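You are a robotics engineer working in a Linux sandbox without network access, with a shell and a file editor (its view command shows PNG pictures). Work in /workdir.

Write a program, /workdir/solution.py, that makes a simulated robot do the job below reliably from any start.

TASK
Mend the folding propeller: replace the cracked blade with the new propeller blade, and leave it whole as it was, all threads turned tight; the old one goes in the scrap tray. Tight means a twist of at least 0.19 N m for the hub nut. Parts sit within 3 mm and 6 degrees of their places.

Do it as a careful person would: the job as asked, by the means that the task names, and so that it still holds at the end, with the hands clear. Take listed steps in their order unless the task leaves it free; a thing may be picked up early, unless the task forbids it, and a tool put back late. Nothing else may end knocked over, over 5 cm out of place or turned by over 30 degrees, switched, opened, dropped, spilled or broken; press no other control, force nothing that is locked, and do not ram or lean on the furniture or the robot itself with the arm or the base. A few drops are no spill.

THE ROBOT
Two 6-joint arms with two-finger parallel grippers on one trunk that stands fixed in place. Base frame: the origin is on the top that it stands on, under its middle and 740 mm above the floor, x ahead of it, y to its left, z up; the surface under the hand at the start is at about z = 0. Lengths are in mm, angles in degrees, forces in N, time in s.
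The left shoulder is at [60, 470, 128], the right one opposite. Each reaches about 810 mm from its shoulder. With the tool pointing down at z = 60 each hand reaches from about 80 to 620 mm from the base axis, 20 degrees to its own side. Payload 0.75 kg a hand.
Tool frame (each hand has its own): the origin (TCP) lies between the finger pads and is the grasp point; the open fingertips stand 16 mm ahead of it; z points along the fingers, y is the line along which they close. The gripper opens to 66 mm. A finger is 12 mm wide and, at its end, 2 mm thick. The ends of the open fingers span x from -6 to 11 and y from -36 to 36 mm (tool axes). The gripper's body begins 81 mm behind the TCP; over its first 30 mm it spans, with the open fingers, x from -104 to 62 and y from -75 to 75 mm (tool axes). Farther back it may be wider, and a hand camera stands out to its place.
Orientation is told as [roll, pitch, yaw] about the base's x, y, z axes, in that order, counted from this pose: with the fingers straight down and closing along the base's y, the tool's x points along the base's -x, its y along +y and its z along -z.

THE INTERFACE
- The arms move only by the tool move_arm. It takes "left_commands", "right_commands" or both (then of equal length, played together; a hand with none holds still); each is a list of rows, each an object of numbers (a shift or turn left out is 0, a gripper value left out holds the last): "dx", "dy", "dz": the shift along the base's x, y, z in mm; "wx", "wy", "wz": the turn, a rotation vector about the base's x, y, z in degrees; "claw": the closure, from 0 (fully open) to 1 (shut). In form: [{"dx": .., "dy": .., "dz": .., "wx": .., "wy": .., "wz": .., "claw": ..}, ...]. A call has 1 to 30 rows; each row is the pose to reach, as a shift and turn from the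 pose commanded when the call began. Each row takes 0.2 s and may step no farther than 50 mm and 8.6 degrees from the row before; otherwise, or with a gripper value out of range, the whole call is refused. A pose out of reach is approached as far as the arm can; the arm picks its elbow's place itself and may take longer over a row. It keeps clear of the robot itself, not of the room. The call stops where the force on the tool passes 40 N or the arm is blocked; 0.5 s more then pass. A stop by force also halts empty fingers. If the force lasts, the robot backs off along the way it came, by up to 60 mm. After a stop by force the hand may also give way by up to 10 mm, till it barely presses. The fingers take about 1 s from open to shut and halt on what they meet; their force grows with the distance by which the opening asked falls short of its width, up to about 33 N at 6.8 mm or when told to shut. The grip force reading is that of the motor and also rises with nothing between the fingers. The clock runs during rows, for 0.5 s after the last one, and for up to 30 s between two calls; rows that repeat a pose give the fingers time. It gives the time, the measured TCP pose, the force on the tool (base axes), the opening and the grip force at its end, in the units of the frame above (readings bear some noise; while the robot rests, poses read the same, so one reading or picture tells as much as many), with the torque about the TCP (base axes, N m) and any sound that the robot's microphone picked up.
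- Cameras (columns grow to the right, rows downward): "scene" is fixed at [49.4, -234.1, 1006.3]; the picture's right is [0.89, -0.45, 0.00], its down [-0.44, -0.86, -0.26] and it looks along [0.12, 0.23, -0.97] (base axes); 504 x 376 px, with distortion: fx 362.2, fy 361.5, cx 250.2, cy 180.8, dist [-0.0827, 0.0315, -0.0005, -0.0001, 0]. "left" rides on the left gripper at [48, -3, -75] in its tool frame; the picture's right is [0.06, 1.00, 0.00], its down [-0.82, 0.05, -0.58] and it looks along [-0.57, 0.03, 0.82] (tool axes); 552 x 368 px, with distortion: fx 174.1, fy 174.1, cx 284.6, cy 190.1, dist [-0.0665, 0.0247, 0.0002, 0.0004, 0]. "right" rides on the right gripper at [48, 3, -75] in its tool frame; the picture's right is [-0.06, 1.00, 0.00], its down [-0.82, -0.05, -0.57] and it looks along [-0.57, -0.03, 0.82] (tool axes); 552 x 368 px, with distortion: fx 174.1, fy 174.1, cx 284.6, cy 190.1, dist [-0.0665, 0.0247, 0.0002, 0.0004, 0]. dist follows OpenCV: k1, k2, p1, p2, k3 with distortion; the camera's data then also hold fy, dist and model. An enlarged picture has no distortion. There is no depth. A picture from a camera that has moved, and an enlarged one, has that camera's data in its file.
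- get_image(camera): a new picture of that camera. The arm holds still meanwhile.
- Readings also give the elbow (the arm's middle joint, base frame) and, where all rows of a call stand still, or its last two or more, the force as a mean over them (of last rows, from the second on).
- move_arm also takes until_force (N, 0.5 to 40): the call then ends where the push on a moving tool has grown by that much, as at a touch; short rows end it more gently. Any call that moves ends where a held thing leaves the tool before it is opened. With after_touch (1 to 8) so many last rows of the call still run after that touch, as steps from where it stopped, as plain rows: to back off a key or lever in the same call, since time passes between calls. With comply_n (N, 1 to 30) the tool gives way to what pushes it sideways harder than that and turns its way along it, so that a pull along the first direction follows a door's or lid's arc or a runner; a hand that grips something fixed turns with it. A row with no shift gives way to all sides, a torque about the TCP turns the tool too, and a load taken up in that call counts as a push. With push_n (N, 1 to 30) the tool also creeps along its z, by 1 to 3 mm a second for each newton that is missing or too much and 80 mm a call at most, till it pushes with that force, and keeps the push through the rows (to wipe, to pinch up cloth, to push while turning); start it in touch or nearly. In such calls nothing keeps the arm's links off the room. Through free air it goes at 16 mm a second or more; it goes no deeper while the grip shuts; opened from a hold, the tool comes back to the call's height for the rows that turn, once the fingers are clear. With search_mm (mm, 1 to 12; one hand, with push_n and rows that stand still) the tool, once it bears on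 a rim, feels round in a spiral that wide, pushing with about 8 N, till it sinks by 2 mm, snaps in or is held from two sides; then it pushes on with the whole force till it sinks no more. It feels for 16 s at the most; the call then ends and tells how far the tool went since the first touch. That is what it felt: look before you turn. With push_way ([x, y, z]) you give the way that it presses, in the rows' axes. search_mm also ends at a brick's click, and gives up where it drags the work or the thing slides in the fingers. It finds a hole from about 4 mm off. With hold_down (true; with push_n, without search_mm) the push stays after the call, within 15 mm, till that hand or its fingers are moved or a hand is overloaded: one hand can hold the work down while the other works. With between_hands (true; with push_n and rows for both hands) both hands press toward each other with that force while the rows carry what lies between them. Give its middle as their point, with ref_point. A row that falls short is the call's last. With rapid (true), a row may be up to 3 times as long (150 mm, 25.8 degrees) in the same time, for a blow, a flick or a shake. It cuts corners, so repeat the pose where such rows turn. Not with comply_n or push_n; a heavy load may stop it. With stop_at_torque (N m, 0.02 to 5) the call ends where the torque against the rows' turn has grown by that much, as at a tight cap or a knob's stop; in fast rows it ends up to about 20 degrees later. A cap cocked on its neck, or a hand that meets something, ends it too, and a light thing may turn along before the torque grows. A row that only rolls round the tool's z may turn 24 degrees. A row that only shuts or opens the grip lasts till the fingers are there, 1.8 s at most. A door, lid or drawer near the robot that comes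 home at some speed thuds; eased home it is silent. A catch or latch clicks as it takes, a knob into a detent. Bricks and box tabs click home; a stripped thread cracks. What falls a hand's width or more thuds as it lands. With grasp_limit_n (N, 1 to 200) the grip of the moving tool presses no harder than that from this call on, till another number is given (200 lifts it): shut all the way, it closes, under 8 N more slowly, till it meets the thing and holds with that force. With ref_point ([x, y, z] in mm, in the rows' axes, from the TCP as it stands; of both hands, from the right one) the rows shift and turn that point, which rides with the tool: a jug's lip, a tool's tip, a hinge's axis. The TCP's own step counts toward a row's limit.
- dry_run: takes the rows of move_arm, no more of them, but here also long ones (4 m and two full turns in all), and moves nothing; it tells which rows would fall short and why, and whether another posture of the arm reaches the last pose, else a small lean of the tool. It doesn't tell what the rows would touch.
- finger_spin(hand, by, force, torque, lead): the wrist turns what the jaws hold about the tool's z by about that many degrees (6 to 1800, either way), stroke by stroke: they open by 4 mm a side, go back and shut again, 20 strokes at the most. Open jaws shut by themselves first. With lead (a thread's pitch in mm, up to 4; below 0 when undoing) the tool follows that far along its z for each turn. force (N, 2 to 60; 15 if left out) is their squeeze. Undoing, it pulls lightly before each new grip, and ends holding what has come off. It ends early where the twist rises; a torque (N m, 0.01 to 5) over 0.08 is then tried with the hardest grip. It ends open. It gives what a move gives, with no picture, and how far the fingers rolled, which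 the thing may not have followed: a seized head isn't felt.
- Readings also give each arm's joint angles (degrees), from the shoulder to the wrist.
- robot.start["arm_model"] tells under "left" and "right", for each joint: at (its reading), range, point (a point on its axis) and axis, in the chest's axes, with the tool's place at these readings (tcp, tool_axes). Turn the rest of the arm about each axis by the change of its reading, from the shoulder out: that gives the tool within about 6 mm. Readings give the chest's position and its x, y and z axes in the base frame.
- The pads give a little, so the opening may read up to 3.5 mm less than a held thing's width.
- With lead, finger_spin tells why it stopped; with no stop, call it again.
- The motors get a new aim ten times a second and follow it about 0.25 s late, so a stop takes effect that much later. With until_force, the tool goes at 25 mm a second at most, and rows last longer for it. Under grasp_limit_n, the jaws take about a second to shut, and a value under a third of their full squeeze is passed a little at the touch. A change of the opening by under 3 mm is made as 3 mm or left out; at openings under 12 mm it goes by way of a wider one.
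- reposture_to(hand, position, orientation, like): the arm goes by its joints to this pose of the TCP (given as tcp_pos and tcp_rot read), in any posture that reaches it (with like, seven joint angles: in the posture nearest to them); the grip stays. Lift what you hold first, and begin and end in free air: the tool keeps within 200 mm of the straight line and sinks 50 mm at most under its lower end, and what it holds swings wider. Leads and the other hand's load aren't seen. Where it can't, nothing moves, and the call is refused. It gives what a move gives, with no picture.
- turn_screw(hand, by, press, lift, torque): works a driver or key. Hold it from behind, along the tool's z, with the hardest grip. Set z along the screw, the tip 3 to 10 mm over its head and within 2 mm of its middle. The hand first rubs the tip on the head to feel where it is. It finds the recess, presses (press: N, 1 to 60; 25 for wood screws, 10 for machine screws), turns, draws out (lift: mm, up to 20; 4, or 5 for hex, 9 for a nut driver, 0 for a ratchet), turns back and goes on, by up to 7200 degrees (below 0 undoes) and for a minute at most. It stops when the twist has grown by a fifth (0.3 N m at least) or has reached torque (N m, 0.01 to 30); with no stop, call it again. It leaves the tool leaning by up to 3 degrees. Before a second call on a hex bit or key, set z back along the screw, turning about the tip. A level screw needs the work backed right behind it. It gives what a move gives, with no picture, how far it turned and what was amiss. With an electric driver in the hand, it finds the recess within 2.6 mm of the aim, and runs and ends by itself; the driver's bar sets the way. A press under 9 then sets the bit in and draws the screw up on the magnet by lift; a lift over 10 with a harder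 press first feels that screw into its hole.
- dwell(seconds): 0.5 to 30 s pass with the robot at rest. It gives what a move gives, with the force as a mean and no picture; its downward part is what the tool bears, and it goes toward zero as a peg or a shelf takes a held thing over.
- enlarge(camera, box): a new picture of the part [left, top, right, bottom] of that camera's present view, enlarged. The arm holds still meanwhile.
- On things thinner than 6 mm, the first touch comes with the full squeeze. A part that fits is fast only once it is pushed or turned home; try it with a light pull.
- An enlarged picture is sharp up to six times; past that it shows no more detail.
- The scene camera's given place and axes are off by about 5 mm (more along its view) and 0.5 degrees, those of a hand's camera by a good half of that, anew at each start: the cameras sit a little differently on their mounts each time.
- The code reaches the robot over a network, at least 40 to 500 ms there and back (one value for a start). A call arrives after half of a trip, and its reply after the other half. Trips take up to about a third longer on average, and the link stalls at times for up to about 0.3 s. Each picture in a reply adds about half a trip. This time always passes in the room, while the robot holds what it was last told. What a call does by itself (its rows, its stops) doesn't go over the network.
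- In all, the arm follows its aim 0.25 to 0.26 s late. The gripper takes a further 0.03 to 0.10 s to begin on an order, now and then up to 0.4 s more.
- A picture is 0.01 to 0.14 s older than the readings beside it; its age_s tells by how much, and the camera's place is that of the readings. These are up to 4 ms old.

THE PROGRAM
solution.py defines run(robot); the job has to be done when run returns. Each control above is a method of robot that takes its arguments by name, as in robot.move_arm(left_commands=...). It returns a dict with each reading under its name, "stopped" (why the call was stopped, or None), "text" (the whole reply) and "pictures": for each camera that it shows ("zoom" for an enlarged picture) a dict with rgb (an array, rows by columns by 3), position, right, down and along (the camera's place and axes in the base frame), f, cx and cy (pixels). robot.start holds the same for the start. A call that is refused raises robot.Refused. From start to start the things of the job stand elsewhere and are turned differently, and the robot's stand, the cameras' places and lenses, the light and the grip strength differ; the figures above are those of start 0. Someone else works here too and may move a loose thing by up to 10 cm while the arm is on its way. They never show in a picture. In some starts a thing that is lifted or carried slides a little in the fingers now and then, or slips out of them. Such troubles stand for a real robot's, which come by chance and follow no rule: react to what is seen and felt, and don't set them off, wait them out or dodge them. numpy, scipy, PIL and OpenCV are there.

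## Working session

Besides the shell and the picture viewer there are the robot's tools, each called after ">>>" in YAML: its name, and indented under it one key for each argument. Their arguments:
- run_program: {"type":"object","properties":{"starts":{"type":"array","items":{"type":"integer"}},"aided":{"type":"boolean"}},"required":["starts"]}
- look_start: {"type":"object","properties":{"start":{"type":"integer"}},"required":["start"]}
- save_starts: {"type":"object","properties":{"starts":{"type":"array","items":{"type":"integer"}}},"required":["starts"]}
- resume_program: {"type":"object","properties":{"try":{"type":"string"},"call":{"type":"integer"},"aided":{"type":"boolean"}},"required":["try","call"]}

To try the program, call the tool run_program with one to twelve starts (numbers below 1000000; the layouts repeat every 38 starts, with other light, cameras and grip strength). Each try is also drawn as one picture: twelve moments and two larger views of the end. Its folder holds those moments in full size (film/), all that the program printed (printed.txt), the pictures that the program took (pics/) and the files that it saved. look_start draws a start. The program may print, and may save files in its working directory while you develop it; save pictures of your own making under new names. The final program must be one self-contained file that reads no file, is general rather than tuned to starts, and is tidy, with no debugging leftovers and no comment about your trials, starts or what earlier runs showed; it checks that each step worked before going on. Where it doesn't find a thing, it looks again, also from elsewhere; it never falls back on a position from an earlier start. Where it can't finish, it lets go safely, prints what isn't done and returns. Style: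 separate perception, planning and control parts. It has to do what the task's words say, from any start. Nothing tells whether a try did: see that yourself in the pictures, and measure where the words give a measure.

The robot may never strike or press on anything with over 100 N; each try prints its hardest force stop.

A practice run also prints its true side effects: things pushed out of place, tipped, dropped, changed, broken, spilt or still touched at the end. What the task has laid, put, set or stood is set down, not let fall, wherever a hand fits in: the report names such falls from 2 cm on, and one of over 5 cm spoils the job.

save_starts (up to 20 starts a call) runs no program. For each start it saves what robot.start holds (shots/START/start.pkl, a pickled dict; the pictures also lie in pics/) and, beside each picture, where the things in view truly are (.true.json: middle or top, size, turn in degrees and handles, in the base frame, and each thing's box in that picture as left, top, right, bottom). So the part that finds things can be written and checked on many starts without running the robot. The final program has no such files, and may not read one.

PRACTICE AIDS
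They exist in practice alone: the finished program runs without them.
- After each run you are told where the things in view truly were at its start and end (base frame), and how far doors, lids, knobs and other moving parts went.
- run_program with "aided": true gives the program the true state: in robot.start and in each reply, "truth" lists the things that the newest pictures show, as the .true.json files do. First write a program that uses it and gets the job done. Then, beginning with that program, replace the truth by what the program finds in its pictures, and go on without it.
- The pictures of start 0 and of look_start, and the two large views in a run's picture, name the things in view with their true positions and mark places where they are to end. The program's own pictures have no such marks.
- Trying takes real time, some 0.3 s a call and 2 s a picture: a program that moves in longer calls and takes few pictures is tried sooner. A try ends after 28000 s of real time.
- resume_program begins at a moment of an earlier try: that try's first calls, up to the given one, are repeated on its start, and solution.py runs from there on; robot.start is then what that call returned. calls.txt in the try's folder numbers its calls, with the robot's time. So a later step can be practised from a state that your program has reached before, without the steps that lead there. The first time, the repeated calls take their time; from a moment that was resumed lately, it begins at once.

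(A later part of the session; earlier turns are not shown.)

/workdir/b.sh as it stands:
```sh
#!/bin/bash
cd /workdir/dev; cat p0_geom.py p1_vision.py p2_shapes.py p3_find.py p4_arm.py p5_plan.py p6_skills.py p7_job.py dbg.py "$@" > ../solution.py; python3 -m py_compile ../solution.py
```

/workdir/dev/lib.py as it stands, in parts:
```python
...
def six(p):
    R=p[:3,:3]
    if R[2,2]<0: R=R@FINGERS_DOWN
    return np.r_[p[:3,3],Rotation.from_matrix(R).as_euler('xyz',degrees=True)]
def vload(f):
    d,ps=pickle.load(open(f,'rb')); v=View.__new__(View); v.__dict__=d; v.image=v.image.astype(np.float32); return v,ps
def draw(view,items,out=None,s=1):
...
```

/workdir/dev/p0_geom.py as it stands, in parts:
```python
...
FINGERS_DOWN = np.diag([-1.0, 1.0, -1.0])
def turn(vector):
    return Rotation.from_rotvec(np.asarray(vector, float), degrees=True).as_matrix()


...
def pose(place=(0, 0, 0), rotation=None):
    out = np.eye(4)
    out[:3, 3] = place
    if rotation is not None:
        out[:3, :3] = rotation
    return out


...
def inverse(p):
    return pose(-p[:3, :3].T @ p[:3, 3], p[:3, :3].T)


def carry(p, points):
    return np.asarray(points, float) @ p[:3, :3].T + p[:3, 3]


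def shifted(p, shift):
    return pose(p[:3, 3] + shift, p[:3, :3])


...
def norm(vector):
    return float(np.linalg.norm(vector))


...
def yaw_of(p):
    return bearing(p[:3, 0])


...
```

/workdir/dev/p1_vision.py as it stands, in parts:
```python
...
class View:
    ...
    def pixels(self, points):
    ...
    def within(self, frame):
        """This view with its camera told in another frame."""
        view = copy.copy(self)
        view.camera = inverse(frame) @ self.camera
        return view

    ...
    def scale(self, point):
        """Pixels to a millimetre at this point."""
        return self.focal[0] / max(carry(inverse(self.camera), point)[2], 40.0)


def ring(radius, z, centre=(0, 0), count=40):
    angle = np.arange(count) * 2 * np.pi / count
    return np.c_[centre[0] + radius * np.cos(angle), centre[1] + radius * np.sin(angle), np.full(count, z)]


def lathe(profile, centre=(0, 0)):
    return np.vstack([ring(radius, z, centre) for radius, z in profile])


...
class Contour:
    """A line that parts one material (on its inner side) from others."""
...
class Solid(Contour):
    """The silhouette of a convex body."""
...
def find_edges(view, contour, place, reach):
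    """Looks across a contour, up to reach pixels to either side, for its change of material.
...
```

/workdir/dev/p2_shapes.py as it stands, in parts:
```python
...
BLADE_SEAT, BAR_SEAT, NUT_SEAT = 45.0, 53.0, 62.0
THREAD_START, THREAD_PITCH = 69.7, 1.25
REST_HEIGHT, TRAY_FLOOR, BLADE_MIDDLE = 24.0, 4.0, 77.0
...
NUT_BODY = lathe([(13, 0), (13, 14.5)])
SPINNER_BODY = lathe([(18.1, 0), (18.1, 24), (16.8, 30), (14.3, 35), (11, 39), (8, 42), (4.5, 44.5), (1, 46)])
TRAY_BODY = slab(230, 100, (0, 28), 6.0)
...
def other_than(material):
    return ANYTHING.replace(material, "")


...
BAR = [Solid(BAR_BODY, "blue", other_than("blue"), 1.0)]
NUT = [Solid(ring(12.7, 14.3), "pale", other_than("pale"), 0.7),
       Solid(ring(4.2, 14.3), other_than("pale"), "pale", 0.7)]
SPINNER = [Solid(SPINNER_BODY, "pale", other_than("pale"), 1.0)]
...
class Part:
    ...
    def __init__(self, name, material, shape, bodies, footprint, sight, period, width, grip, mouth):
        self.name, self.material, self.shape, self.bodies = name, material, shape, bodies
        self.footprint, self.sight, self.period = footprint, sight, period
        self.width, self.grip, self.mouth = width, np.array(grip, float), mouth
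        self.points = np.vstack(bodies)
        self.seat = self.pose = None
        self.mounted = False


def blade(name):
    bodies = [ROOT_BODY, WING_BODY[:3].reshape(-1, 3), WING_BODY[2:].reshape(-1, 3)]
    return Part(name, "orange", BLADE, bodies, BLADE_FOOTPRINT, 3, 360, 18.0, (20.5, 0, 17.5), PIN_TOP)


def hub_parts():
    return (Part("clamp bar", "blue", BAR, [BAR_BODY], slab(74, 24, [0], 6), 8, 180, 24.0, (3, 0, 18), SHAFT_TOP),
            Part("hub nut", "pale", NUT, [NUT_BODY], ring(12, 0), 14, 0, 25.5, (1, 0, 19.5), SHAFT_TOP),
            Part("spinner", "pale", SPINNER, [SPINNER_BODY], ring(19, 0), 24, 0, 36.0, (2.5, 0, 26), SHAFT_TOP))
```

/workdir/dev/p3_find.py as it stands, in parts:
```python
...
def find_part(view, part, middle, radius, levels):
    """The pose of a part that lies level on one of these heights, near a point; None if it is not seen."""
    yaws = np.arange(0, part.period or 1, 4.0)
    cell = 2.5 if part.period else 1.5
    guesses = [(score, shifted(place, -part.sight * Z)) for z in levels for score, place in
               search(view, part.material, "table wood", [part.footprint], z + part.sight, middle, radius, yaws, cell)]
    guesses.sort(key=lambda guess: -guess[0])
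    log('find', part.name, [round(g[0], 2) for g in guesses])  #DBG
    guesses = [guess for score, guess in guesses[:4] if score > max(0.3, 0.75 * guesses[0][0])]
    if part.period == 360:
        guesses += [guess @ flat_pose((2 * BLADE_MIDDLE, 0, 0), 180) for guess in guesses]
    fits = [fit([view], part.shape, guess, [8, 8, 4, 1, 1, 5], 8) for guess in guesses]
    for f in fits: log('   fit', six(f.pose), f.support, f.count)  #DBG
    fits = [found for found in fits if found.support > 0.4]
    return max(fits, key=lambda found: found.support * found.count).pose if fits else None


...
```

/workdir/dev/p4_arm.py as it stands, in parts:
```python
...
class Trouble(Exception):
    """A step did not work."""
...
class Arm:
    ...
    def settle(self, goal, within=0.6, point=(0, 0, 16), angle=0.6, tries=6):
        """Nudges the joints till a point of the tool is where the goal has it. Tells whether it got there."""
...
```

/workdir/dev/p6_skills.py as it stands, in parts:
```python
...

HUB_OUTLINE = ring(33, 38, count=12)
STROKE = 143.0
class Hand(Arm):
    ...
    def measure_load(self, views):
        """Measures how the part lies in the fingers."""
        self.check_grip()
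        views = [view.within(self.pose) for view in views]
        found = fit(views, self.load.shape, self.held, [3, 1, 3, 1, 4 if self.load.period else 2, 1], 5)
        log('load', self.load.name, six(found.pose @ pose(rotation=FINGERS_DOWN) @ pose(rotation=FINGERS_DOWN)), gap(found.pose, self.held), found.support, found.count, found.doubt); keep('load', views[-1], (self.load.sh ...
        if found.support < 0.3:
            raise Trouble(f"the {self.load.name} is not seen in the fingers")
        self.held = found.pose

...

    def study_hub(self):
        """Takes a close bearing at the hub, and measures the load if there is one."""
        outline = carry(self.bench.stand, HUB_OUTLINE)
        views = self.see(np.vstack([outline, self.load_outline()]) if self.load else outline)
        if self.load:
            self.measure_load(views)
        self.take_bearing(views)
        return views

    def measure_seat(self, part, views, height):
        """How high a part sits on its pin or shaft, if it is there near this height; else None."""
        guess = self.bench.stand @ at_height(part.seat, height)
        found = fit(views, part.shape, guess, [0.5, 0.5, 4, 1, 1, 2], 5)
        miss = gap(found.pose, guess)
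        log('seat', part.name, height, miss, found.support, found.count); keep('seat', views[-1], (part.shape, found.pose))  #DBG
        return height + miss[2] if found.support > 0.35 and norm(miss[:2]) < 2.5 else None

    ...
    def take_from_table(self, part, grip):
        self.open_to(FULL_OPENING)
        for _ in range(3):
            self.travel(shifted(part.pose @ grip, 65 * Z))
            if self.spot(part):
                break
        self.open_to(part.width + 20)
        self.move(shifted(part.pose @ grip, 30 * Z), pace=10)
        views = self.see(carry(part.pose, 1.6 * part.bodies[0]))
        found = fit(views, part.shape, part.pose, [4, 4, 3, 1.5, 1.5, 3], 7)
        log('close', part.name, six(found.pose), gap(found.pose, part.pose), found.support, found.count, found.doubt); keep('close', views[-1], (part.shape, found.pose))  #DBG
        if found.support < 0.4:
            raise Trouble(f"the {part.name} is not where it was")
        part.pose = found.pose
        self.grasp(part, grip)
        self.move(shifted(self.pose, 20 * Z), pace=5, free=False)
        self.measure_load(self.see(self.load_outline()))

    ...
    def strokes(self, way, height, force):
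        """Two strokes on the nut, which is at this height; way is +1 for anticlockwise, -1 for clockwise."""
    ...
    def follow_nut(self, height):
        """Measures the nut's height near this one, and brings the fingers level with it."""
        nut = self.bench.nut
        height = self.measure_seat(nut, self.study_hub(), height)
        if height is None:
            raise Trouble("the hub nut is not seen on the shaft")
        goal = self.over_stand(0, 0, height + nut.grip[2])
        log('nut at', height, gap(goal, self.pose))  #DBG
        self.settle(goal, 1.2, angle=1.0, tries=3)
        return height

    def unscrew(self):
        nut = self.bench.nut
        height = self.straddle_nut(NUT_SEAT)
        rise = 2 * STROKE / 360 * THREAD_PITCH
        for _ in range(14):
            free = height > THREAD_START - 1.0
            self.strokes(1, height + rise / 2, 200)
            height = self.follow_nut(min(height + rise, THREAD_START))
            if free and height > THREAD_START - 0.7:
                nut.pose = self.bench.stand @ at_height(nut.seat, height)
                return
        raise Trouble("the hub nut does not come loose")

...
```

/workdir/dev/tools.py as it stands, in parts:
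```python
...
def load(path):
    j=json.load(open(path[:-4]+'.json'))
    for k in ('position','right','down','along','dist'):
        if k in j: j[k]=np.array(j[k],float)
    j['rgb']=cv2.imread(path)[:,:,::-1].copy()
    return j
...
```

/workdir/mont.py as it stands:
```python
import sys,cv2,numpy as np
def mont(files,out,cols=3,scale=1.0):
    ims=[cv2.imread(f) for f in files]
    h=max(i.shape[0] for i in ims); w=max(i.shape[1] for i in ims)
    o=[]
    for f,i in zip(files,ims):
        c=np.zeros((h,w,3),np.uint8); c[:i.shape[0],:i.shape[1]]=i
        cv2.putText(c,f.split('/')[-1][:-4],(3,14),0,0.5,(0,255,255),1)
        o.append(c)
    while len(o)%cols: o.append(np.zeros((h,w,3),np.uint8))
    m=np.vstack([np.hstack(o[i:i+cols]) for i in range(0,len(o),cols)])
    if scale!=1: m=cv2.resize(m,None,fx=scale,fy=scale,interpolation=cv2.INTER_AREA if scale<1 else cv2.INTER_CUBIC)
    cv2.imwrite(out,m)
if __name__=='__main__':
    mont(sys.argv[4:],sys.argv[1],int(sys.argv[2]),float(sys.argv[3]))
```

View /tmp/a.png

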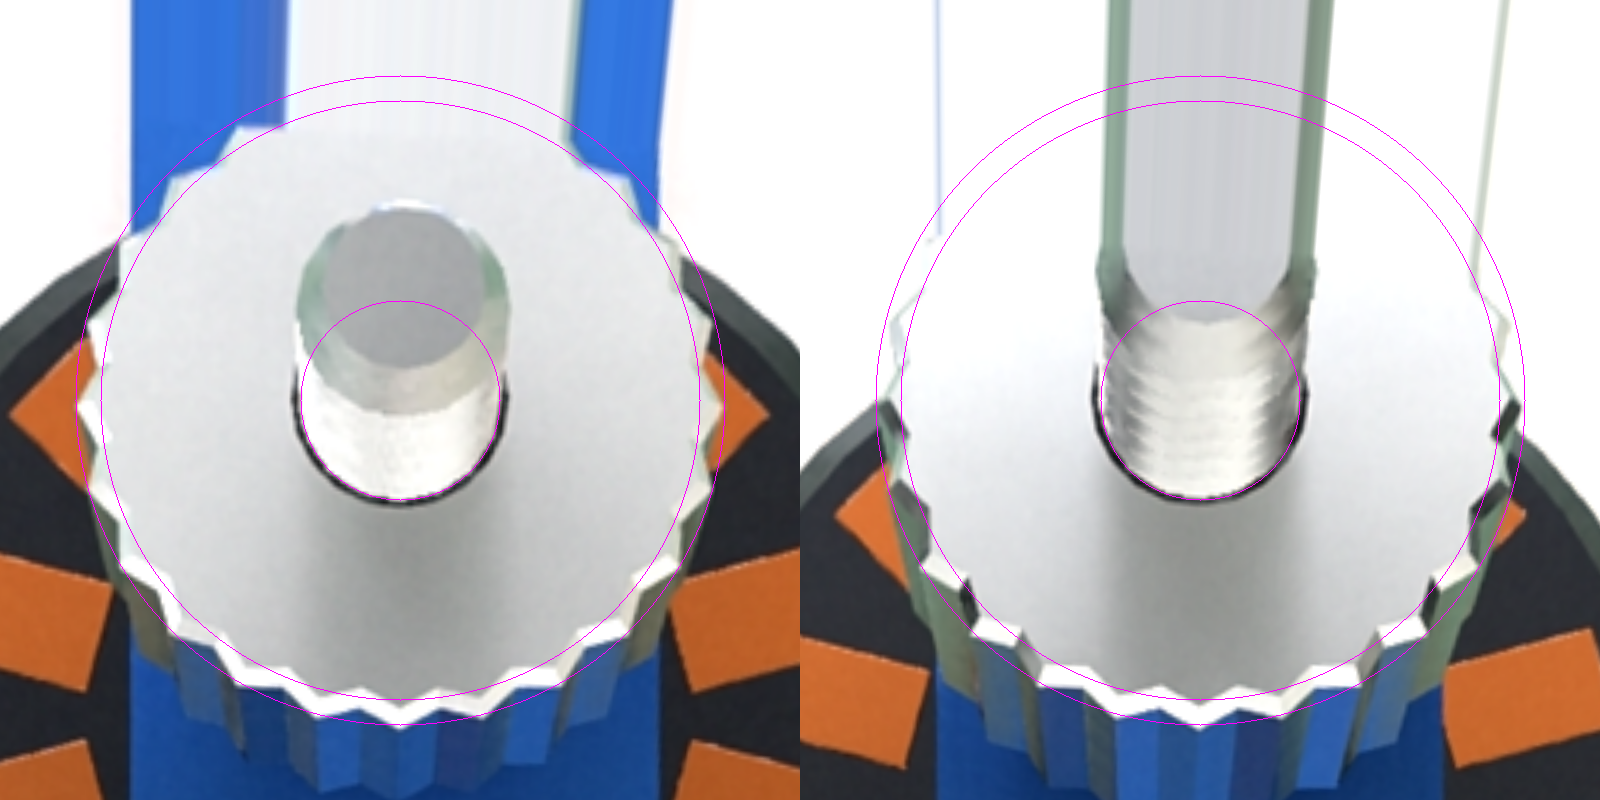

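```bash
cd /workdir; cat > dev/m10.py <<'E'
exec(open('/workdir/dev/lib.py').read())
from scipy.optimize import least_squares
D='runs/016_start3/'
vs=[]
for w,z in (('v014_bearing','v014_mount'),('v020_bearing','v020_mount'),('v028_bearing','v028_bearing'),('v025_bearing','v025_bearing')):
    v,ps=vload(D+w+'.pkl'); u,_=vload(D+z+'.pkl'); u.camera=inverse(ps[0])@v.camera; vs.append((u,pose((0,0,62))))
for f in ('v038_load','v041_load'):
    v,ps=vload(D+f+'.pkl'); vs.append((v,pose((0.3,0.05,26.5),FINGERS_DOWN)))
H=np.array([0,12,20,25,29,33,36.5,39.5,42,44,45.3,46]); 
r0=np.interp(H,[0,24,30,35,39,42,44.5,46],[18.1,18.1,16.8,14.3,11,8,4.5,1]); x=np.r_[r0,0,np.zeros(6)]
def shape(x): return Solid(np.vstack([ring(r,z*(1+x[len(H)]/46),count=90) for r,z in zip(x,H)]),'pale',other_than('pale'),0.7)
def P(x,i): return vs[i][1] if i<4 else shifted(vs[i][1],x[len(H)+1+3*(i-4):][:3])
for it,reach in enumerate((8,6,4,4)):
    E=[find_edges(v,shape(x),P(x,i),reach*max(v.scale(p[:3,3]),2)/5) for i,(v,p) in enumerate(vs)]
    def res(x):
        out=[]; sh=shape(x)
        for i,((v,p),(pts,sp,n,w)) in enumerate(zip(vs,E)):
            hull=cv2.convexHull(v.pixels(carry(P(x,i),sh.vertices)).astype(np.float32))
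            sc=v.scale(p[:3,3])
            out.append(np.array([cv2.pointPolygonTest(hull,(float(a),float(b)),True) for a,b in sp[w>.5]])/(0.3+0.06*sc))
        return np.r_[np.concatenate(out),(x[:len(H)]-r0)*0.5,x[len(H):]*.3]
    r=least_squares(res,x,loss='cauchy',diff_step=None,x_scale=1,jac=lambda x:np.array([(res(x+0.03*e)-res(x-0.03*e))/0.06 for e in np.eye(len(x))]).T,max_nfev=15); x=r.x
    print(x,np.median(abs(r.fun)),len(r.fun))
ims=[draw(v,[([shape(x)],P(x,i))]) for i,(v,p) in enumerate(vs)]
cv2.imwrite('/tmp/a.png',np.vstack([np.hstack(ims[:3]),np.hstack(ims[3:])]))
E
python3 dev/m10.py
```

```text
[17.92 17.98 17.88 17.92 17.24 15.43 12.67 11.25  8.    5.2   2.63  1.    0.52 -0.57  0.04  0.03 -0.56  0.07  0.01] 0.46810397556346506 807
[17.92 17.98 17.92 17.91 17.29 15.39 13.06 11.2   8.    5.2   2.63  1.    0.62 -0.57  0.04  0.03 -0.59  0.07  0.06] 0.48841504529259294 811
[17.92 17.99 17.92 17.91 17.29 15.4  13.06 11.2   8.    5.2   2.63  1.    0.62 -0.56  0.04  0.03 -0.58  0.07  0.05] 0.4891527604767898 805
[17.92 17.99 17.92 17.91 17.29 15.4  13.06 11.2   8.    5.2   2.63  1.    0.62 -0.56  0.04  0.03 -0.58  0.07  0.05] 0.4915781902607649 805Traceback (most recent call last):
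  File "/workdir/dev/m10.py", line 25, in <module>
    cv2.imwrite('/tmp/a.png',np.vstack([np.hstack(ims[:3]),np.hstack(ims[3:])]))
                                                           ~~~~~~~~~^^^^^^^^^
    return _nx.concatenate(arrs, 1, dtype=dtype, casting=casting)
           ~~~~~~~~~~~~~~~^^^^^^^^^^^^^^^^^^^^^^^^^^^^^^^^^^^^^^^
ValueError: all the input array dimensions except for the concatenation axis must match exactly, but along dimension 0, the array at index 0 has size 368 and the array at index 1 has size 372
```

View /tmp/a.png

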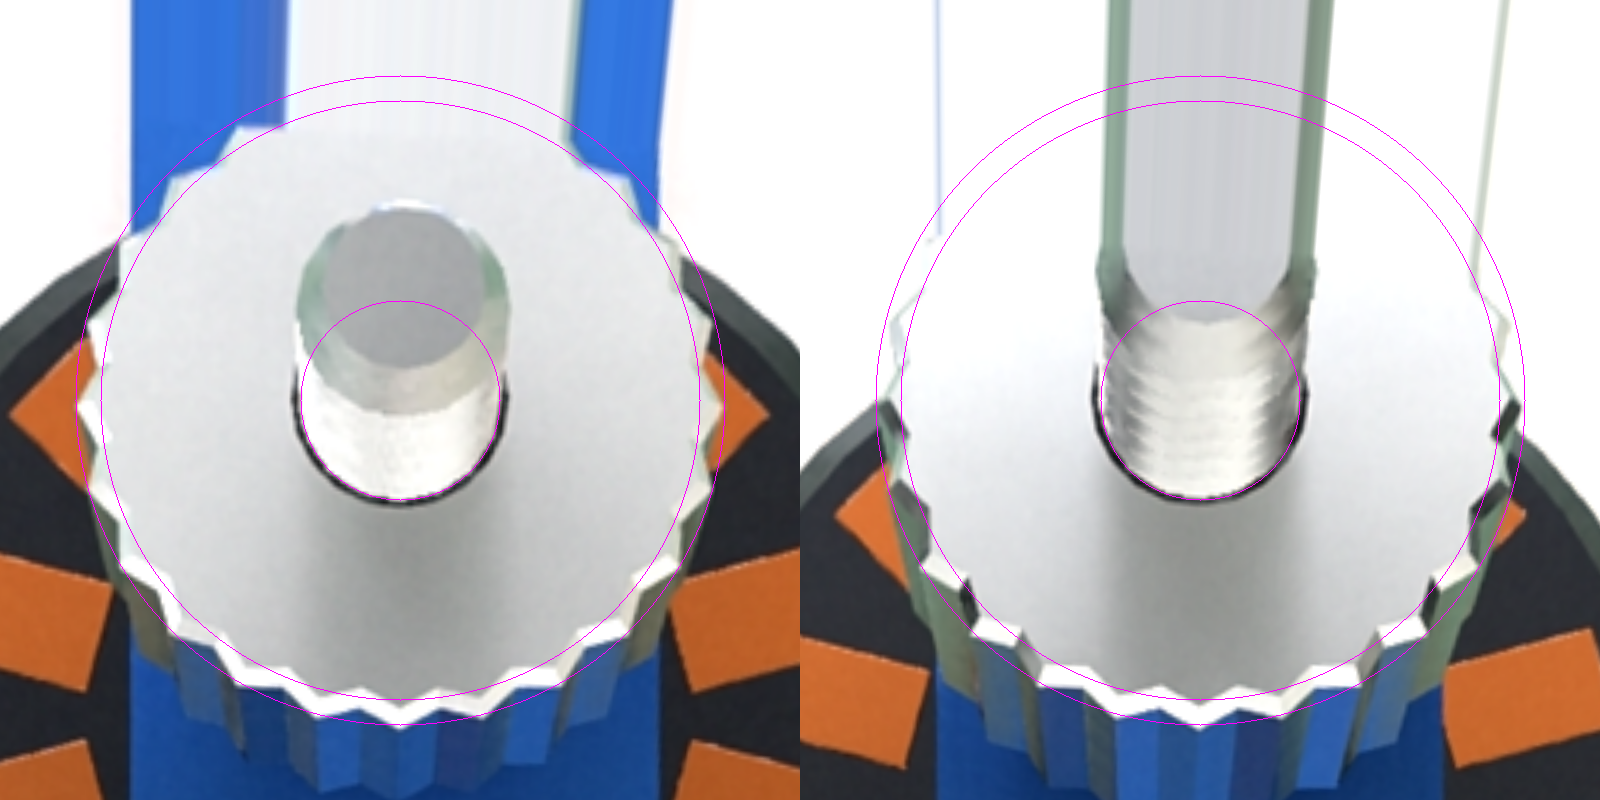

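```bash
cd /workdir/dev; python3 - <<'E'
s=open('p2_shapes.py').read()
s=s.replace('''lathe([(18.1, 0), (18.1, 24), (16.8, 30), (14.3, 35), (11, 39), (8, 42), (4.5, 44.5), (1, 46)])''','''lathe([(17.97, 0), (17.97, 25.5), (17.3, 29.4), (15.4, 33.4), (13.1, 37), (11, 40), (8, 42.5), (1, 46)])''')
s=s.replace('''NUT = [Solid(ring(12.7, 14.3), "pale", other_than("pale"), 0.7),
       Solid(ring(4.2, 14.3), other_than("pale"), "pale", 0.7)]''','''KNURL = np.array([ring(12.1 if k % 2 else 13.0, 14.0, count=48)[k % 48] for k in range(48, -1, -1)])
NUT = [Contour(KNURL, "pale", other_than("pale"), 0.62),
       Solid(ring(4.25, 14.5), other_than("pale"), "pale", 0.7)]''')
s=s.replace('''        self.seat = self.pose = None
        self.mounted = False
''','''        self.seat = self.pose = None
        self.mounted = False

    def fit(self, views, guess, spread, reach):
        """Fits the part's shape to the views. A round part keeps the guess's turn about its axis."""
        if self.period:
            return fit(views, self.shape, guess, spread, reach)
        twists = (0, 5, 10) if self.shape is NUT else (0,)
        fits = [fit(views, self.shape, guess @ pose(rotation=turn(twist * Z)), [*spread[:5], 4], reach)
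                for twist in twists]
        best = max(fits, key=lambda found: found.count)
        return best._replace(pose=best.pose @ pose(rotation=turn(-yaw_of(inverse(guess) @ best.pose) * Z)))
''')
open('p2_shapes.py','w').write(s)
s=open('p3_find.py').read()
s=s.replace("fit([view], part.shape, guess,","part.fit([view], guess,")
open('p3_find.py','w').write(s)
s=open('p6_skills.py').read()
s=s.replace("fit(views, self.load.shape, self.held,","self.load.fit(views, self.held,").replace("fit(views, part.shape, ","part.fit(views, ")
s=s.replace("4 if self.load.period else 2, 1]","4 if self.load.period else 1.5, 1]")
s=s.replace('''    def study_hub(self):
        """Takes a close bearing at the hub, and measures the load if there is one."""
        outline = carry(self.bench.stand, HUB_OUTLINE)''','''    def study_hub(self):
        """Takes a close bearing at the hub, and measures the load if there is one."""
        outline = carry(self.bench.stand, HUB_OUTLINE)''')
s=s.replace("HUB_OUTLINE = ring(33, 38, count=12)","HUB_OUTLINE = lathe([(33, 38), (14, 85)])")
s=s.replace("six(found.pose @ pose(rotation=FINGERS_DOWN) @ pose(rotation=FINGERS_DOWN))","six(found.pose)")
open('p6_skills.py','w').write(s)
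E
cd ..; cat > dev/m11.py <<'E'
exec(open('/workdir/dev/lib.py').read())
bar,nut,spinner=hub_parts()
ims=[]
for f in ('v050_bearing','v053_bearing'):
    v,ps=vload(f'runs/016_start3/{f}.pkl'); v=v.within(ps[0])
    for g in (62,64,60):
        r=nut.fit([v],pose((0,0,g)),[.5,.5,4,1,1,2],5); print(six(r.pose),r.support,r.count,r.doubt)
    ims.append(draw(v,[(NUT,r.pose)]))
for f in ('v038_load','v041_load'):
    v,ps=vload(f'runs/016_start3/{f}.pkl')
    r=spinner.fit([v],pose((2,0,25),FINGERS_DOWN),[3,1,3,1,1.5,1],5); print(six(r.pose),r.support,r.count,r.doubt)
mount=vload('runs/016_start3/v041_load.pkl')[0].camera
for f in ('v106_held','v110_held'):
    v,ps=vload(f'runs/015_start3/{f}.pkl'); v.camera=mount
    for g in ((1,0,12),(3,0,10),(-1,0,15)):
        r=nut.fit([v],pose(g,FINGERS_DOWN),[3,1,3,1,1.5,1],5); print(six(r.pose),r.support,r.count,r.doubt)
    ims.append(draw(v,[(NUT,r.pose)]))
ims=[i[:368,:550] for i in ims]
cv2.imwrite('/tmp/a.png',np.vstack([np.hstack(ims[:2]),np.hstack(ims[2:])]))
E
python3 dev/m11.py
```

```text
[-0.05  0.25 62.56 -0.06  0.13 -0.  ] 0.7375 118 [0.11 0.2  0.24 0.49 0.46 0.21]
[-0.05  0.26 62.57 -0.05  0.14 -0.  ] 0.725 116 [0.11 0.2  0.24 0.49 0.46 0.21]
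[-0.05  0.25 62.56 -0.07  0.1   0.  ] 0.725 116 [0.11 0.2  0.24 0.49 0.46 0.21]
[-0.06  0.19 62.6  -0.3   0.04 -0.  ] 0.4666666666666667 63 [0.16 0.25 0.26 0.68 0.59 0.35]
[-0.06  0.2  62.62 -0.31  0.05 -0.  ] 0.4666666666666667 63 [0.16 0.25 0.26 0.68 0.6  0.35]
[-0.08  0.19 62.59 -0.3   0.12 -0.  ] 0.4666666666666667 63 [0.16 0.25 0.26 0.68 0.6  0.35]
[-0.21  0.06 26.09 -0.14 -0.29 -0.  ] 0.5725806451612904 71 [0.07 0.05 0.46 0.27 0.77 1.76]
[-0.34  0.12 26.75  0.04  0.75 -0.  ] 0.8956521739130435 103 [0.06 0.04 0.19 0.12 0.34 1.52]
[ 0.49 -0.04 20.18  0.18 -0.7   0.  ] 0.5573770491803278 102 [0.33 0.11 0.37 0.45 0.57 0.24]
[ 0.8  -0.06 19.82  0.22 -0.21 -0.  ] 0.5409836065573771 99 [0.34 0.11 0.39 0.45 0.59 0.23]
[ 0.14 -0.   20.59  0.07 -1.27  0.  ] 0.5683060109289617 104 [0.31 0.11 0.35 0.47 0.55 0.24]
[ 0.89 -0.06 19.74  0.15 -0.09 -0.  ] 0.453551912568306 83 [0.38 0.16 0.44 0.59 0.7  0.31]
[ 1.59 -0.01 18.88 -0.08  1.01  0.  ] 0.4426229508196721 81 [0.4  0.16 0.47 0.6  0.7  0.32]
[ 0.33 -0.02 20.42  0.04 -0.95  0.  ] 0.5081967213114754 93 [0.35 0.15 0.4  0.59 0.66 0.32]
```

```bash
cd /workdir/dev; sed -i 's/ring(12.1 if k % 2 else 13.0, 14.0, count=48)/ring(12.15 if k % 2 else 13.05, 14.2, count=48)/' p2_shapes.py; sed -i 's/\[0.5, 0.5, 4, 1, 1, 2\], 5)/[0.3, 0.3, 4, 0.7, 0.7, 2], 5)/' p6_skills.py; cd ..; ./b.sh
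```

```text
(no output)
```

>>> run_program:
  starts: [3,34]
  aided: true

```text
start 3: the program ran to its end; ended at 220 s after 134 calls; force stops 0; side effects: none; picture: runs/017_start3/film.png
truly, at the start (base frame, mm): propeller blade middle [269.0, 372.0, 28.0], turned -5.0 degrees; propeller blade middle [215.0, 153.0, 49.0], turned 90.0 degrees; clamp bar middle [215.0, 50.0, 57.0], turned -90.0 degrees; spinner middle [215.0, 50.0, 85.0], turned -90.0 degrees; cracked blade middle [215.0, -53.0, 49.0], turned -90.0 degrees; scrap tray top [247.0, -273.0, 4.0], turned -72.0 degrees; blade rest middle [267.0, 372.0, 12.0], turned -95.0 degrees; leaflet middle [549.0, 48.0, 133.0], turned -94.0 degrees; scrap tray middle [247.0, -273.0, 14.0], turned -72.0 degrees; parts bin middle [550.0, 390.0, 30.0], turned -90.0 degrees; copper link middle [-20.0, -150.0, 8.0], turned -90.0 degrees; parts bin middle [550.0, 560.0, 30.0], turned -90.0 degrees
truly, at the end (base frame, mm): propeller blade middle [269.0, 372.0, 28.0], turned -5.0 degrees; propeller blade middle [215.0, 153.0, 49.0], turned 90.0 degrees; clamp bar middle [215.0, 50.0, 58.0], turned -90.0 degrees; hub nut middle [215.0, 50.0, 77.0], turned -102.0 degrees; spinner middle [124.0, 53.0, 23.0], turned -89.0 degrees; cracked blade middle [215.0, -53.0, 49.0], turned -90.0 degrees; scrap tray top [247.0, -273.0, 4.0], turned -72.0 degrees; copper link middle [-20.0, -150.0, 8.0], turned -90.0 degrees; leaflet middle [549.0, 48.0, 133.0], turned -94.0 degrees; scrap tray middle [247.0, -273.0, 14.0], turned -72.0 degrees; blade rest middle [267.0, 372.0, 12.0], turned -95.0 degrees; field case middle [570.0, -380.0, 38.0], turned -90.0 degrees
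Traceback (most recent call last):
  File "solution.py", line 1409, in run
    step()
    ~~~~^^
  File "solution.py", line 1394, in <lambda>
    ("nut off", lambda: self.set_aside(bench.nut)),
                        ~~~~~~~~~~~~~~^^^^^^^^^^^
  File "solution.py", line 1345, in set_aside
    hand.unscrew()
    ~~~~~~~~~~~~^^
  File "solution.py", line 1246, in unscrew
    raise Trouble("the hub nut does not come loose")
<run_path>.Trouble: the hub nut does not come loose

start 34: the program ran to its end; ended at 71 s after 52 calls; force stops 0; side effects: none; picture: runs/017_start34/film.png
truly, at the start (base frame, mm): propeller blade middle [241.0, 245.0, 28.0], turned -23.0 degrees; propeller blade middle [215.0, 53.0, 49.0], turned 90.0 degrees; clamp bar middle [215.0, -50.0, 57.0], turned -90.0 degrees; spinner middle [215.0, -50.0, 85.0], turned -90.0 degrees; cracked blade middle [215.0, -153.0, 49.0], turned -90.0 degrees; scrap tray top [297.0, -372.0, 4.0], turned -82.0 degrees; leaflet middle [545.0, -57.0, 133.0], turned -80.0 degrees; blade rest middle [240.0, 245.0, 12.0], turned -113.0 degrees; scrap tray middle [297.0, -372.0, 14.0], turned -82.0 degrees; parts bin middle [550.0, 290.0, 30.0], turned -90.0 degrees; copper link middle [-20.0, -250.0, 8.0], turned -90.0 degrees
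truly, at the end (base frame, mm): propeller blade middle [241.0, 245.0, 28.0], turned -23.0 degrees; propeller blade middle [215.0, 53.0, 49.0], turned 90.0 degrees; clamp bar middle [215.0, -50.0, 57.0], turned -90.0 degrees; hub nut middle [215.0, -50.0, 69.0], turned -90.0 degrees; spinner middle [302.0, -51.0, 23.0], turned -90.0 degrees; cracked blade middle [215.0, -153.0, 49.0], turned -90.0 degrees; scrap tray top [297.0, -372.0, 4.0], turned -82.0 degrees; blade rest middle [240.0, 245.0, 12.0], turned -113.0 degrees; copper link middle [-20.0, -250.0, 8.0], turned -90.0 degrees; leaflet middle [545.0, -57.0, 133.0], turned -80.0 degrees; scrap tray middle [297.0, -372.0, 14.0], turned -82.0 degrees; parts bin middle [550.0, 460.0, 30.0], turned -90.0 degrees; parts bin middle [550.0, 290.0, 30.0], turned -90.0 degrees
Traceback (most recent call last):
  File "solution.py", line 1409, in run
    step()
    ~~~~^^
  File "solution.py", line 1394, in <lambda>
    ("nut off", lambda: self.set_aside(bench.nut)),
                        ~~~~~~~~~~~~~~^^^^^^^^^^^
  File "solution.py", line 1345, in set_aside
    hand.unscrew()
    ~~~~~~~~~~~~^^
  File "solution.py", line 1237, in unscrew
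    height = self.straddle_nut(NUT_SEAT)
  File "solution.py", line 1222, in straddle_nut
    return self.follow_nut(height)
           ~~~~~~~~~~~~~~~^^^^^^^^
  File "solution.py", line 1229, in follow_nut
    raise Trouble("the hub nut is not seen on the shaft")
<run_path>.Trouble: the hub nut is not seen on the shaft
```

```bash
cd /workdir; grep -v "^ \|bearing" runs/017_start3/log.txt | cut -c1-200 | tail -52; cut -c1-200 runs/017_start34/log.txt | grep -v "^ "; python3 mont.py /tmp/m.png 4 0.85 $(ls runs/017_start3/v*seat.png | sed -n '1p;4p;8p;12p') $(ls runs/017_start34/v*.png | tail -8)
```

```text
#37 load spinner [ 1.14  0.21 24.7  -1.01  0.14  0.03] [-2.    0.21 -0.1  -0.86  0.24 -0.  ] 0.60 137 [0.07 0.05 0.42 0.25 0.7  1.68]
#37 parking spinner [-90.  -0.   0.   0.   0. -90.] 4.50
#40 load spinner [ 1.07  0.24 25.36 -0.77  1.22  0.01] [-0.07  0.03  0.65  0.24  1.08 -0.02] 0.94 203 [0.06 0.04 0.19 0.12 0.35 1.53]
#42 down left [128.02  59.34  25.01  -0.85  -1.29 -90.56] F [-1.1, -8.9, 17.7] T [0.49, 0.2, 0.05] w 35.10 g 32.70 t 55.50
#45 ===== nut off 59.50
#52 seat hub nut 62.00 [-0.02 -0.01 -0.23 -0.12  0.12 -0.  ] 0.46 168
#52 nut at 61.77 [-1.21 -2.46  5.1  -0.5   0.06 -0.1 ]
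#57 strokes left [219.23  59.49  82.28  -0.04   0.06 -90.05] F [0.2, 2.1, -2.3] T [0.02, -0.06, -0.01] w 35.10 g 0.00 t 78.30
#59 seat hub nut 62.77 [-0.05 -0.1  -0.17  0.08  0.21  0.  ] 0.47 171
#59 nut at 62.60 [-1.34 -1.63 -0.38 -0.21  0.16 -0.3 ]
#63 strokes left [219.82  58.52  82.82  -0.02  -0.06 -89.93] F [3.2, -9.8, 2.4] T [0.19, -0.02, 0.02] w 35.40 g 0.00 t 89.70
#65 seat hub nut 63.59 [-0.05 -0.13 -0.17 -0.22  0.28 -0.  ] 0.47 171
#65 nut at 63.42 [-2.06 -1.52  0.03  0.22  0.14 -0.36]
#70 strokes left [217.91  58.67  83.99  -0.23   0.1  -90.26] F [-2.3, 3.3, -2.0] T [-0.34, -0.11, 0.04] w 35.10 g 0.00 t 101.80
#72 seat hub nut 64.41 [-0.03 -0.12 -0.18 -0.34  0.24 -0.  ] 0.46 167
#72 nut at 64.23 [-0.25 -1.56 -0.16  0.11 -0.08 -0.11]
#77 strokes left [219.2   59.59  84.43  -0.19   0.22 -89.86] F [-0.4, 0.1, -1.3] T [-0.04, 0.07, 0.02] w 35.10 g 0.10 t 113.90
#79 seat hub nut 65.22 [-0.05 -0.14 -0.02 -0.1   0.38 -0.  ] 0.44 162
#79 nut at 65.20 [-1.53 -2.59  0.04 -0.27 -0.01 -0.53]
#82 strokes left [218.83  57.65  85.35  -0.01  -0.26 -89.94] F [1.0, -1.5, -1.8] T [-0.28, -0.06, 0.02] w 35.70 g 0.10 t 124.20
#84 seat hub nut 66.20 [-0.06 -0.07 -0.1  -0.23  0.25 -0.  ] 0.45 163
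#84 nut at 66.09 [-0.95 -0.69  0.09  0.34  0.07 -0.45]
#86 strokes left [218.54  57.93  86.63   0.03  -0.17 -90.18] F [2.8, -7.0, 0.3] T [0.04, -0.01, 0.04] w 35.70 g 0.20 t 133.30
#88 seat hub nut 67.09 [-0.07 -0.16 -0.23 -0.24  0.28 -0.  ] 0.44 162
#88 nut at 66.86 [-0.74 -0.85 -0.04  0.18  0.24 -0.15]
#90 strokes left [218.84  58.45  87.52   0.03  -0.11 -89.97] F [0.3, -2.5, -0.3] T [0.31, -0.03, 0.02] w 35.10 g 0.00 t 142.30
#92 seat hub nut 67.85 [-0.04 -0.07  0.11  0.03  0.12  0.  ] 0.43 158
#92 nut at 67.96 [-0.66 -0.95  0.16  0.05  0.14 -0.21]
#94 strokes left [218.63  58.09  88.64   0.01  -0.13 -90.31] F [0.0, 0.2, -0.5] T [-0.34, -0.2, -0.05] w 35.40 g 0.10 t 151.30
#96 seat hub nut 68.95 [-0.06 -0.13 -0.18 -0.01  0.23  0.  ] 0.45 163
#96 nut at 68.77 [-0.98 -0.73  0.04  0.18  0.16 -0.24]
#101 strokes left [219.02  57.99  88.57   0.04  -0.11 -90.27] F [1.5, -5.7, 0.3] T [0.02, -0.06, 0.0] w 35.10 g 0.10 t 162.90
#103 seat hub nut 69.70 [-0.12  0.04 -0.91 -0.48  0.08 -0.  ] 0.43 156
#103 nut at 68.79 [-1.14 -1.27 -0.54  0.3   0.25 -0.08]
#107 strokes left [218.78  58.4   90.17   0.12  -0.13 -90.01] F [0.8, -3.6, -0.4] T [0.01, -0.06, -0.01] w 35.70 g 0.00 t 174.10
#109 seat hub nut 69.70 [-0.1  -0.01 -0.83 -0.24  0.12 -0.  ] 0.46 168
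#109 nut at 68.87 [-0.92 -1.   -1.72  0.11  0.28 -0.33]
#113 strokes left [218.33  57.98  88.7    0.05   0.   -90.3 ] F [2.5, -6.1, 0.8] T [0.08, 0.02, -0.01] w 35.40 g 0.10 t 185.20
#115 seat hub nut 69.70 [-0.1   0.   -0.85 -0.34  0.16 -0.  ] 0.49 179
#115 nut at 68.85 [-0.45 -1.05 -0.13  0.08  0.22  0.07]
#117 strokes left [219.5   58.65  89.51   0.13  -0.02 -90.01] F [2.4, -6.8, 2.5] T [0.3, 0.07, 0.01] w 35.10 g 0.00 t 194.40
#119 seat hub nut 69.70 [-0.07  0.08 -0.83 -0.33  0.09 -0.  ] 0.43 158
#119 nut at 68.87 [-1.67 -1.25 -1.07  0.21  0.31 -0.45]
#124 strokes left [218.24  58.29  89.24   0.04  -0.   -90.21] F [1.8, -4.3, 1.6] T [0.34, 0.09, 0.01] w 35.40 g 0.00 t 206.30
#126 seat hub nut 69.70 [-0.18  0.01 -0.84 -0.41  0.04 -0.  ] 0.46 167
#126 nut at 68.86 [-0.66 -1.09 -0.92  0.18  0.18 -0.26]
#130 strokes left [218.74  58.45  89.63   0.02  -0.05 -90.08] F [-0.1, -0.5, 0.3] T [0.14, 0.05, 0.01] w 35.10 g 0.00 t 217.50
#132 seat hub nut 69.70 [-0.06  0.06 -0.85 -0.36  0.13 -0.  ] 0.46 169
#132 nut at 68.85 [-0.77 -1.08 -1.02  0.03  0.17 -0.31]
#134 Traceback (most recent call last):
<run_path>.Trouble: the hub nut does not come loose

#0 ===== survey 0.00
#11 find stand 0.70 [207.5 -42.5  45.    0.    0.    0. ]
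#11 scene fit [207.51 -41.84  -0.53  -0.12  -0.01  -0.21] 0.56
#14 mount [-0.97  3.47 -1.22  0.37 -0.24 -0.3 ] 1.00 317
#14 find stand 0.50 [207.51 -29.34  45.     0.     0.    -2.21]
#14 bearing [-8.13 -5.44 -0.7  -2.6  -2.38  1.71] 0.62 594 [0.09 0.13 0.3  0.17 0.17 0.05]
#14 bearing [-0.02  0.01 -0.01 -0.01 -0.01 -0.  ] 0.62 592 [0.09 0.13 0.29 0.17 0.17 0.05]
#15 blemish 0 0.00
#16 blemish 1 0.12
#20 mount [-5.2  -1.93  5.3  -0.17  0.14  0.02] 1.00 324
#20 find stand 0.67 [222.51 -49.34  45.     0.     0.    -4.21]
#20 bearing [-8.65  8.58 -1.    0.41  1.    3.27] 0.68 652 [0.09 0.15 0.32 0.17 0.17 0.05]
#20 bearing [ 0.01 -0.01 -0.    0.    0.   -0.  ] 0.68 651 [0.09 0.15 0.31 0.17 0.17 0.05]
#21 blemish 0 0.00
#22 blemish 1 0.13
#22 ===== spinner off 32.40
#25 bearing [ 1.48 -0.63  0.31  0.2  -0.19  0.04] 0.63 521 [0.07 0.18 0.3  0.17 0.13 0.05]
#28 bearing [ 0.26 -0.1   0.58 -0.13 -0.04 -0.  ] 0.60 755 [0.03 0.09 0.11 0.13 0.06 0.04]
#34 shut on spinner right [206.92 -39.32  87.35  -0.12  -0.27  90.01] F [1.9, 6.5, 0.3] T [-0.32, -0.18, 0.02] w 35.20 g 33.30 t 48.00
#35 heard: pop
#35 lifted right [207.15 -39.19 115.63  -0.1   -0.27  89.98] F [-0.1, 0.4, -7.9] T [0.34, -0.14, -0.02] w 35.20 g 32.90 t 51.00
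#37 load spinner [ 3.02  0.07 26.79 -0.36  1.25  0.21] [ 0.38  0.07  1.46 -0.24  0.98  0.  ] 0.53 125 [0.08 0.06 0.48 0.26 0.8  1.88]
#37 bearing [-0.06  0.56  0.28 -0.05 -0.   -0.05] 0.82 647 [0.04 0.1  0.14 0.13 0.07 0.05]
#37 parking spinner [90.  0.  0.  0.  0. 90.] 4.50
#40 load spinner [ 2.8   0.05 26.9  -0.38  0.92  0.21] [-0.22 -0.02  0.1  -0.02 -0.33  0.  ] 0.89 205 [0.04 0.04 0.2  0.13 0.37 1.4 ]
#42 down right [295.18 -39.47  24.76  -0.05  -0.74  89.87] F [3.3, 4.6, 14.3] T [-0.47, 0.17, -0.17] w 35.20 g 33.00 t 58.90
#45 ===== nut off 63.10
#49 bearing [ 0.22 -0.11 -0.18  0.02  0.01  0.06] 0.77 943 [0.03 0.09 0.09 0.12 0.05 0.04]
#52 bearing [-0.05 -0.2   0.18 -0.03  0.08  0.01] 0.72 850 [0.03 0.08 0.08 0.09 0.05 0.03]
#52 seat hub nut 62.00 [ 0.04 -0.2   0.29  0.16 -0.12 -0.  ] 0.30 111
#52 Traceback (most recent call last):
<run_path>.Trouble: the hub nut is not seen on the shaft
```

View /tmp/m.png

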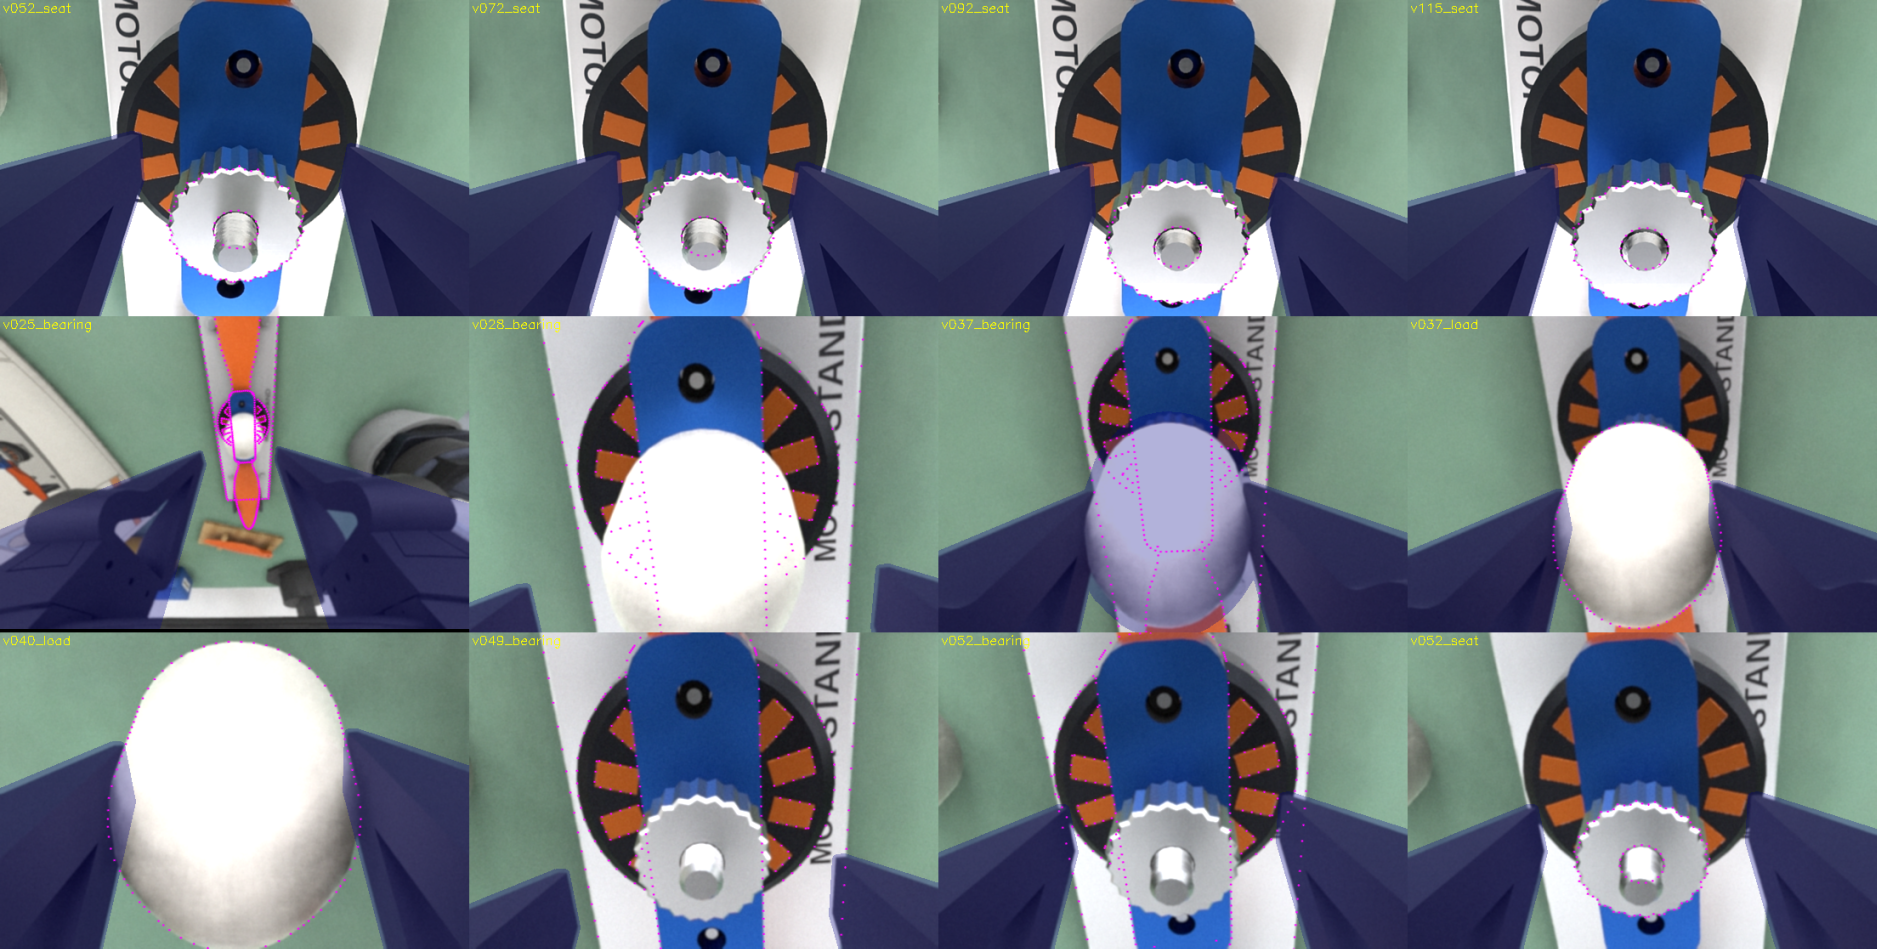

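```bash
cd /workdir/dev; python3 - <<'E'
s=open('p2_shapes.py').read()
s=s.replace("69.7, 1.25","69.1, 1.25").replace("12.15 if k % 2 else 13.05, 14.2,","12.15 if k % 2 else 13.05, 14.1,")
open('p2_shapes.py','w').write(s)
s=open('p6_skills.py').read()
s=s.replace("if found.support > 0.35 and norm(miss[:2]) < 2.5","if found.support > 0.2 and norm(miss[:2]) < 2.5")
s=s.replace("self.settle(goal, 1.2, angle=1.0, tries=3)","self.settle(goal, 2.0, angle=1.2, tries=3)")
s=s.replace('''            free = height > THREAD_START - 1.0
            self.strokes(1, height + rise / 2, 200)
            height = self.follow_nut(min(height + rise, THREAD_START))
            if free and height > THREAD_START - 0.7:''','''            self.strokes(1, height + rise / 2, 200)
            last, height = height, self.follow_nut(min(height + rise, THREAD_START))
            if height > THREAD_START - 1.2 and height - last < rise / 2:''')
s=s.replace("if found.support < 0.3:\n            raise Trouble(f\"the {self.load.name} is not seen","if found.support < 0.2:\n            raise Trouble(f\"the {self.load.name} is not seen")
open('p6_skills.py','w').write(s)
E
cd ..; ./b.sh
```

```text
(no output)
```

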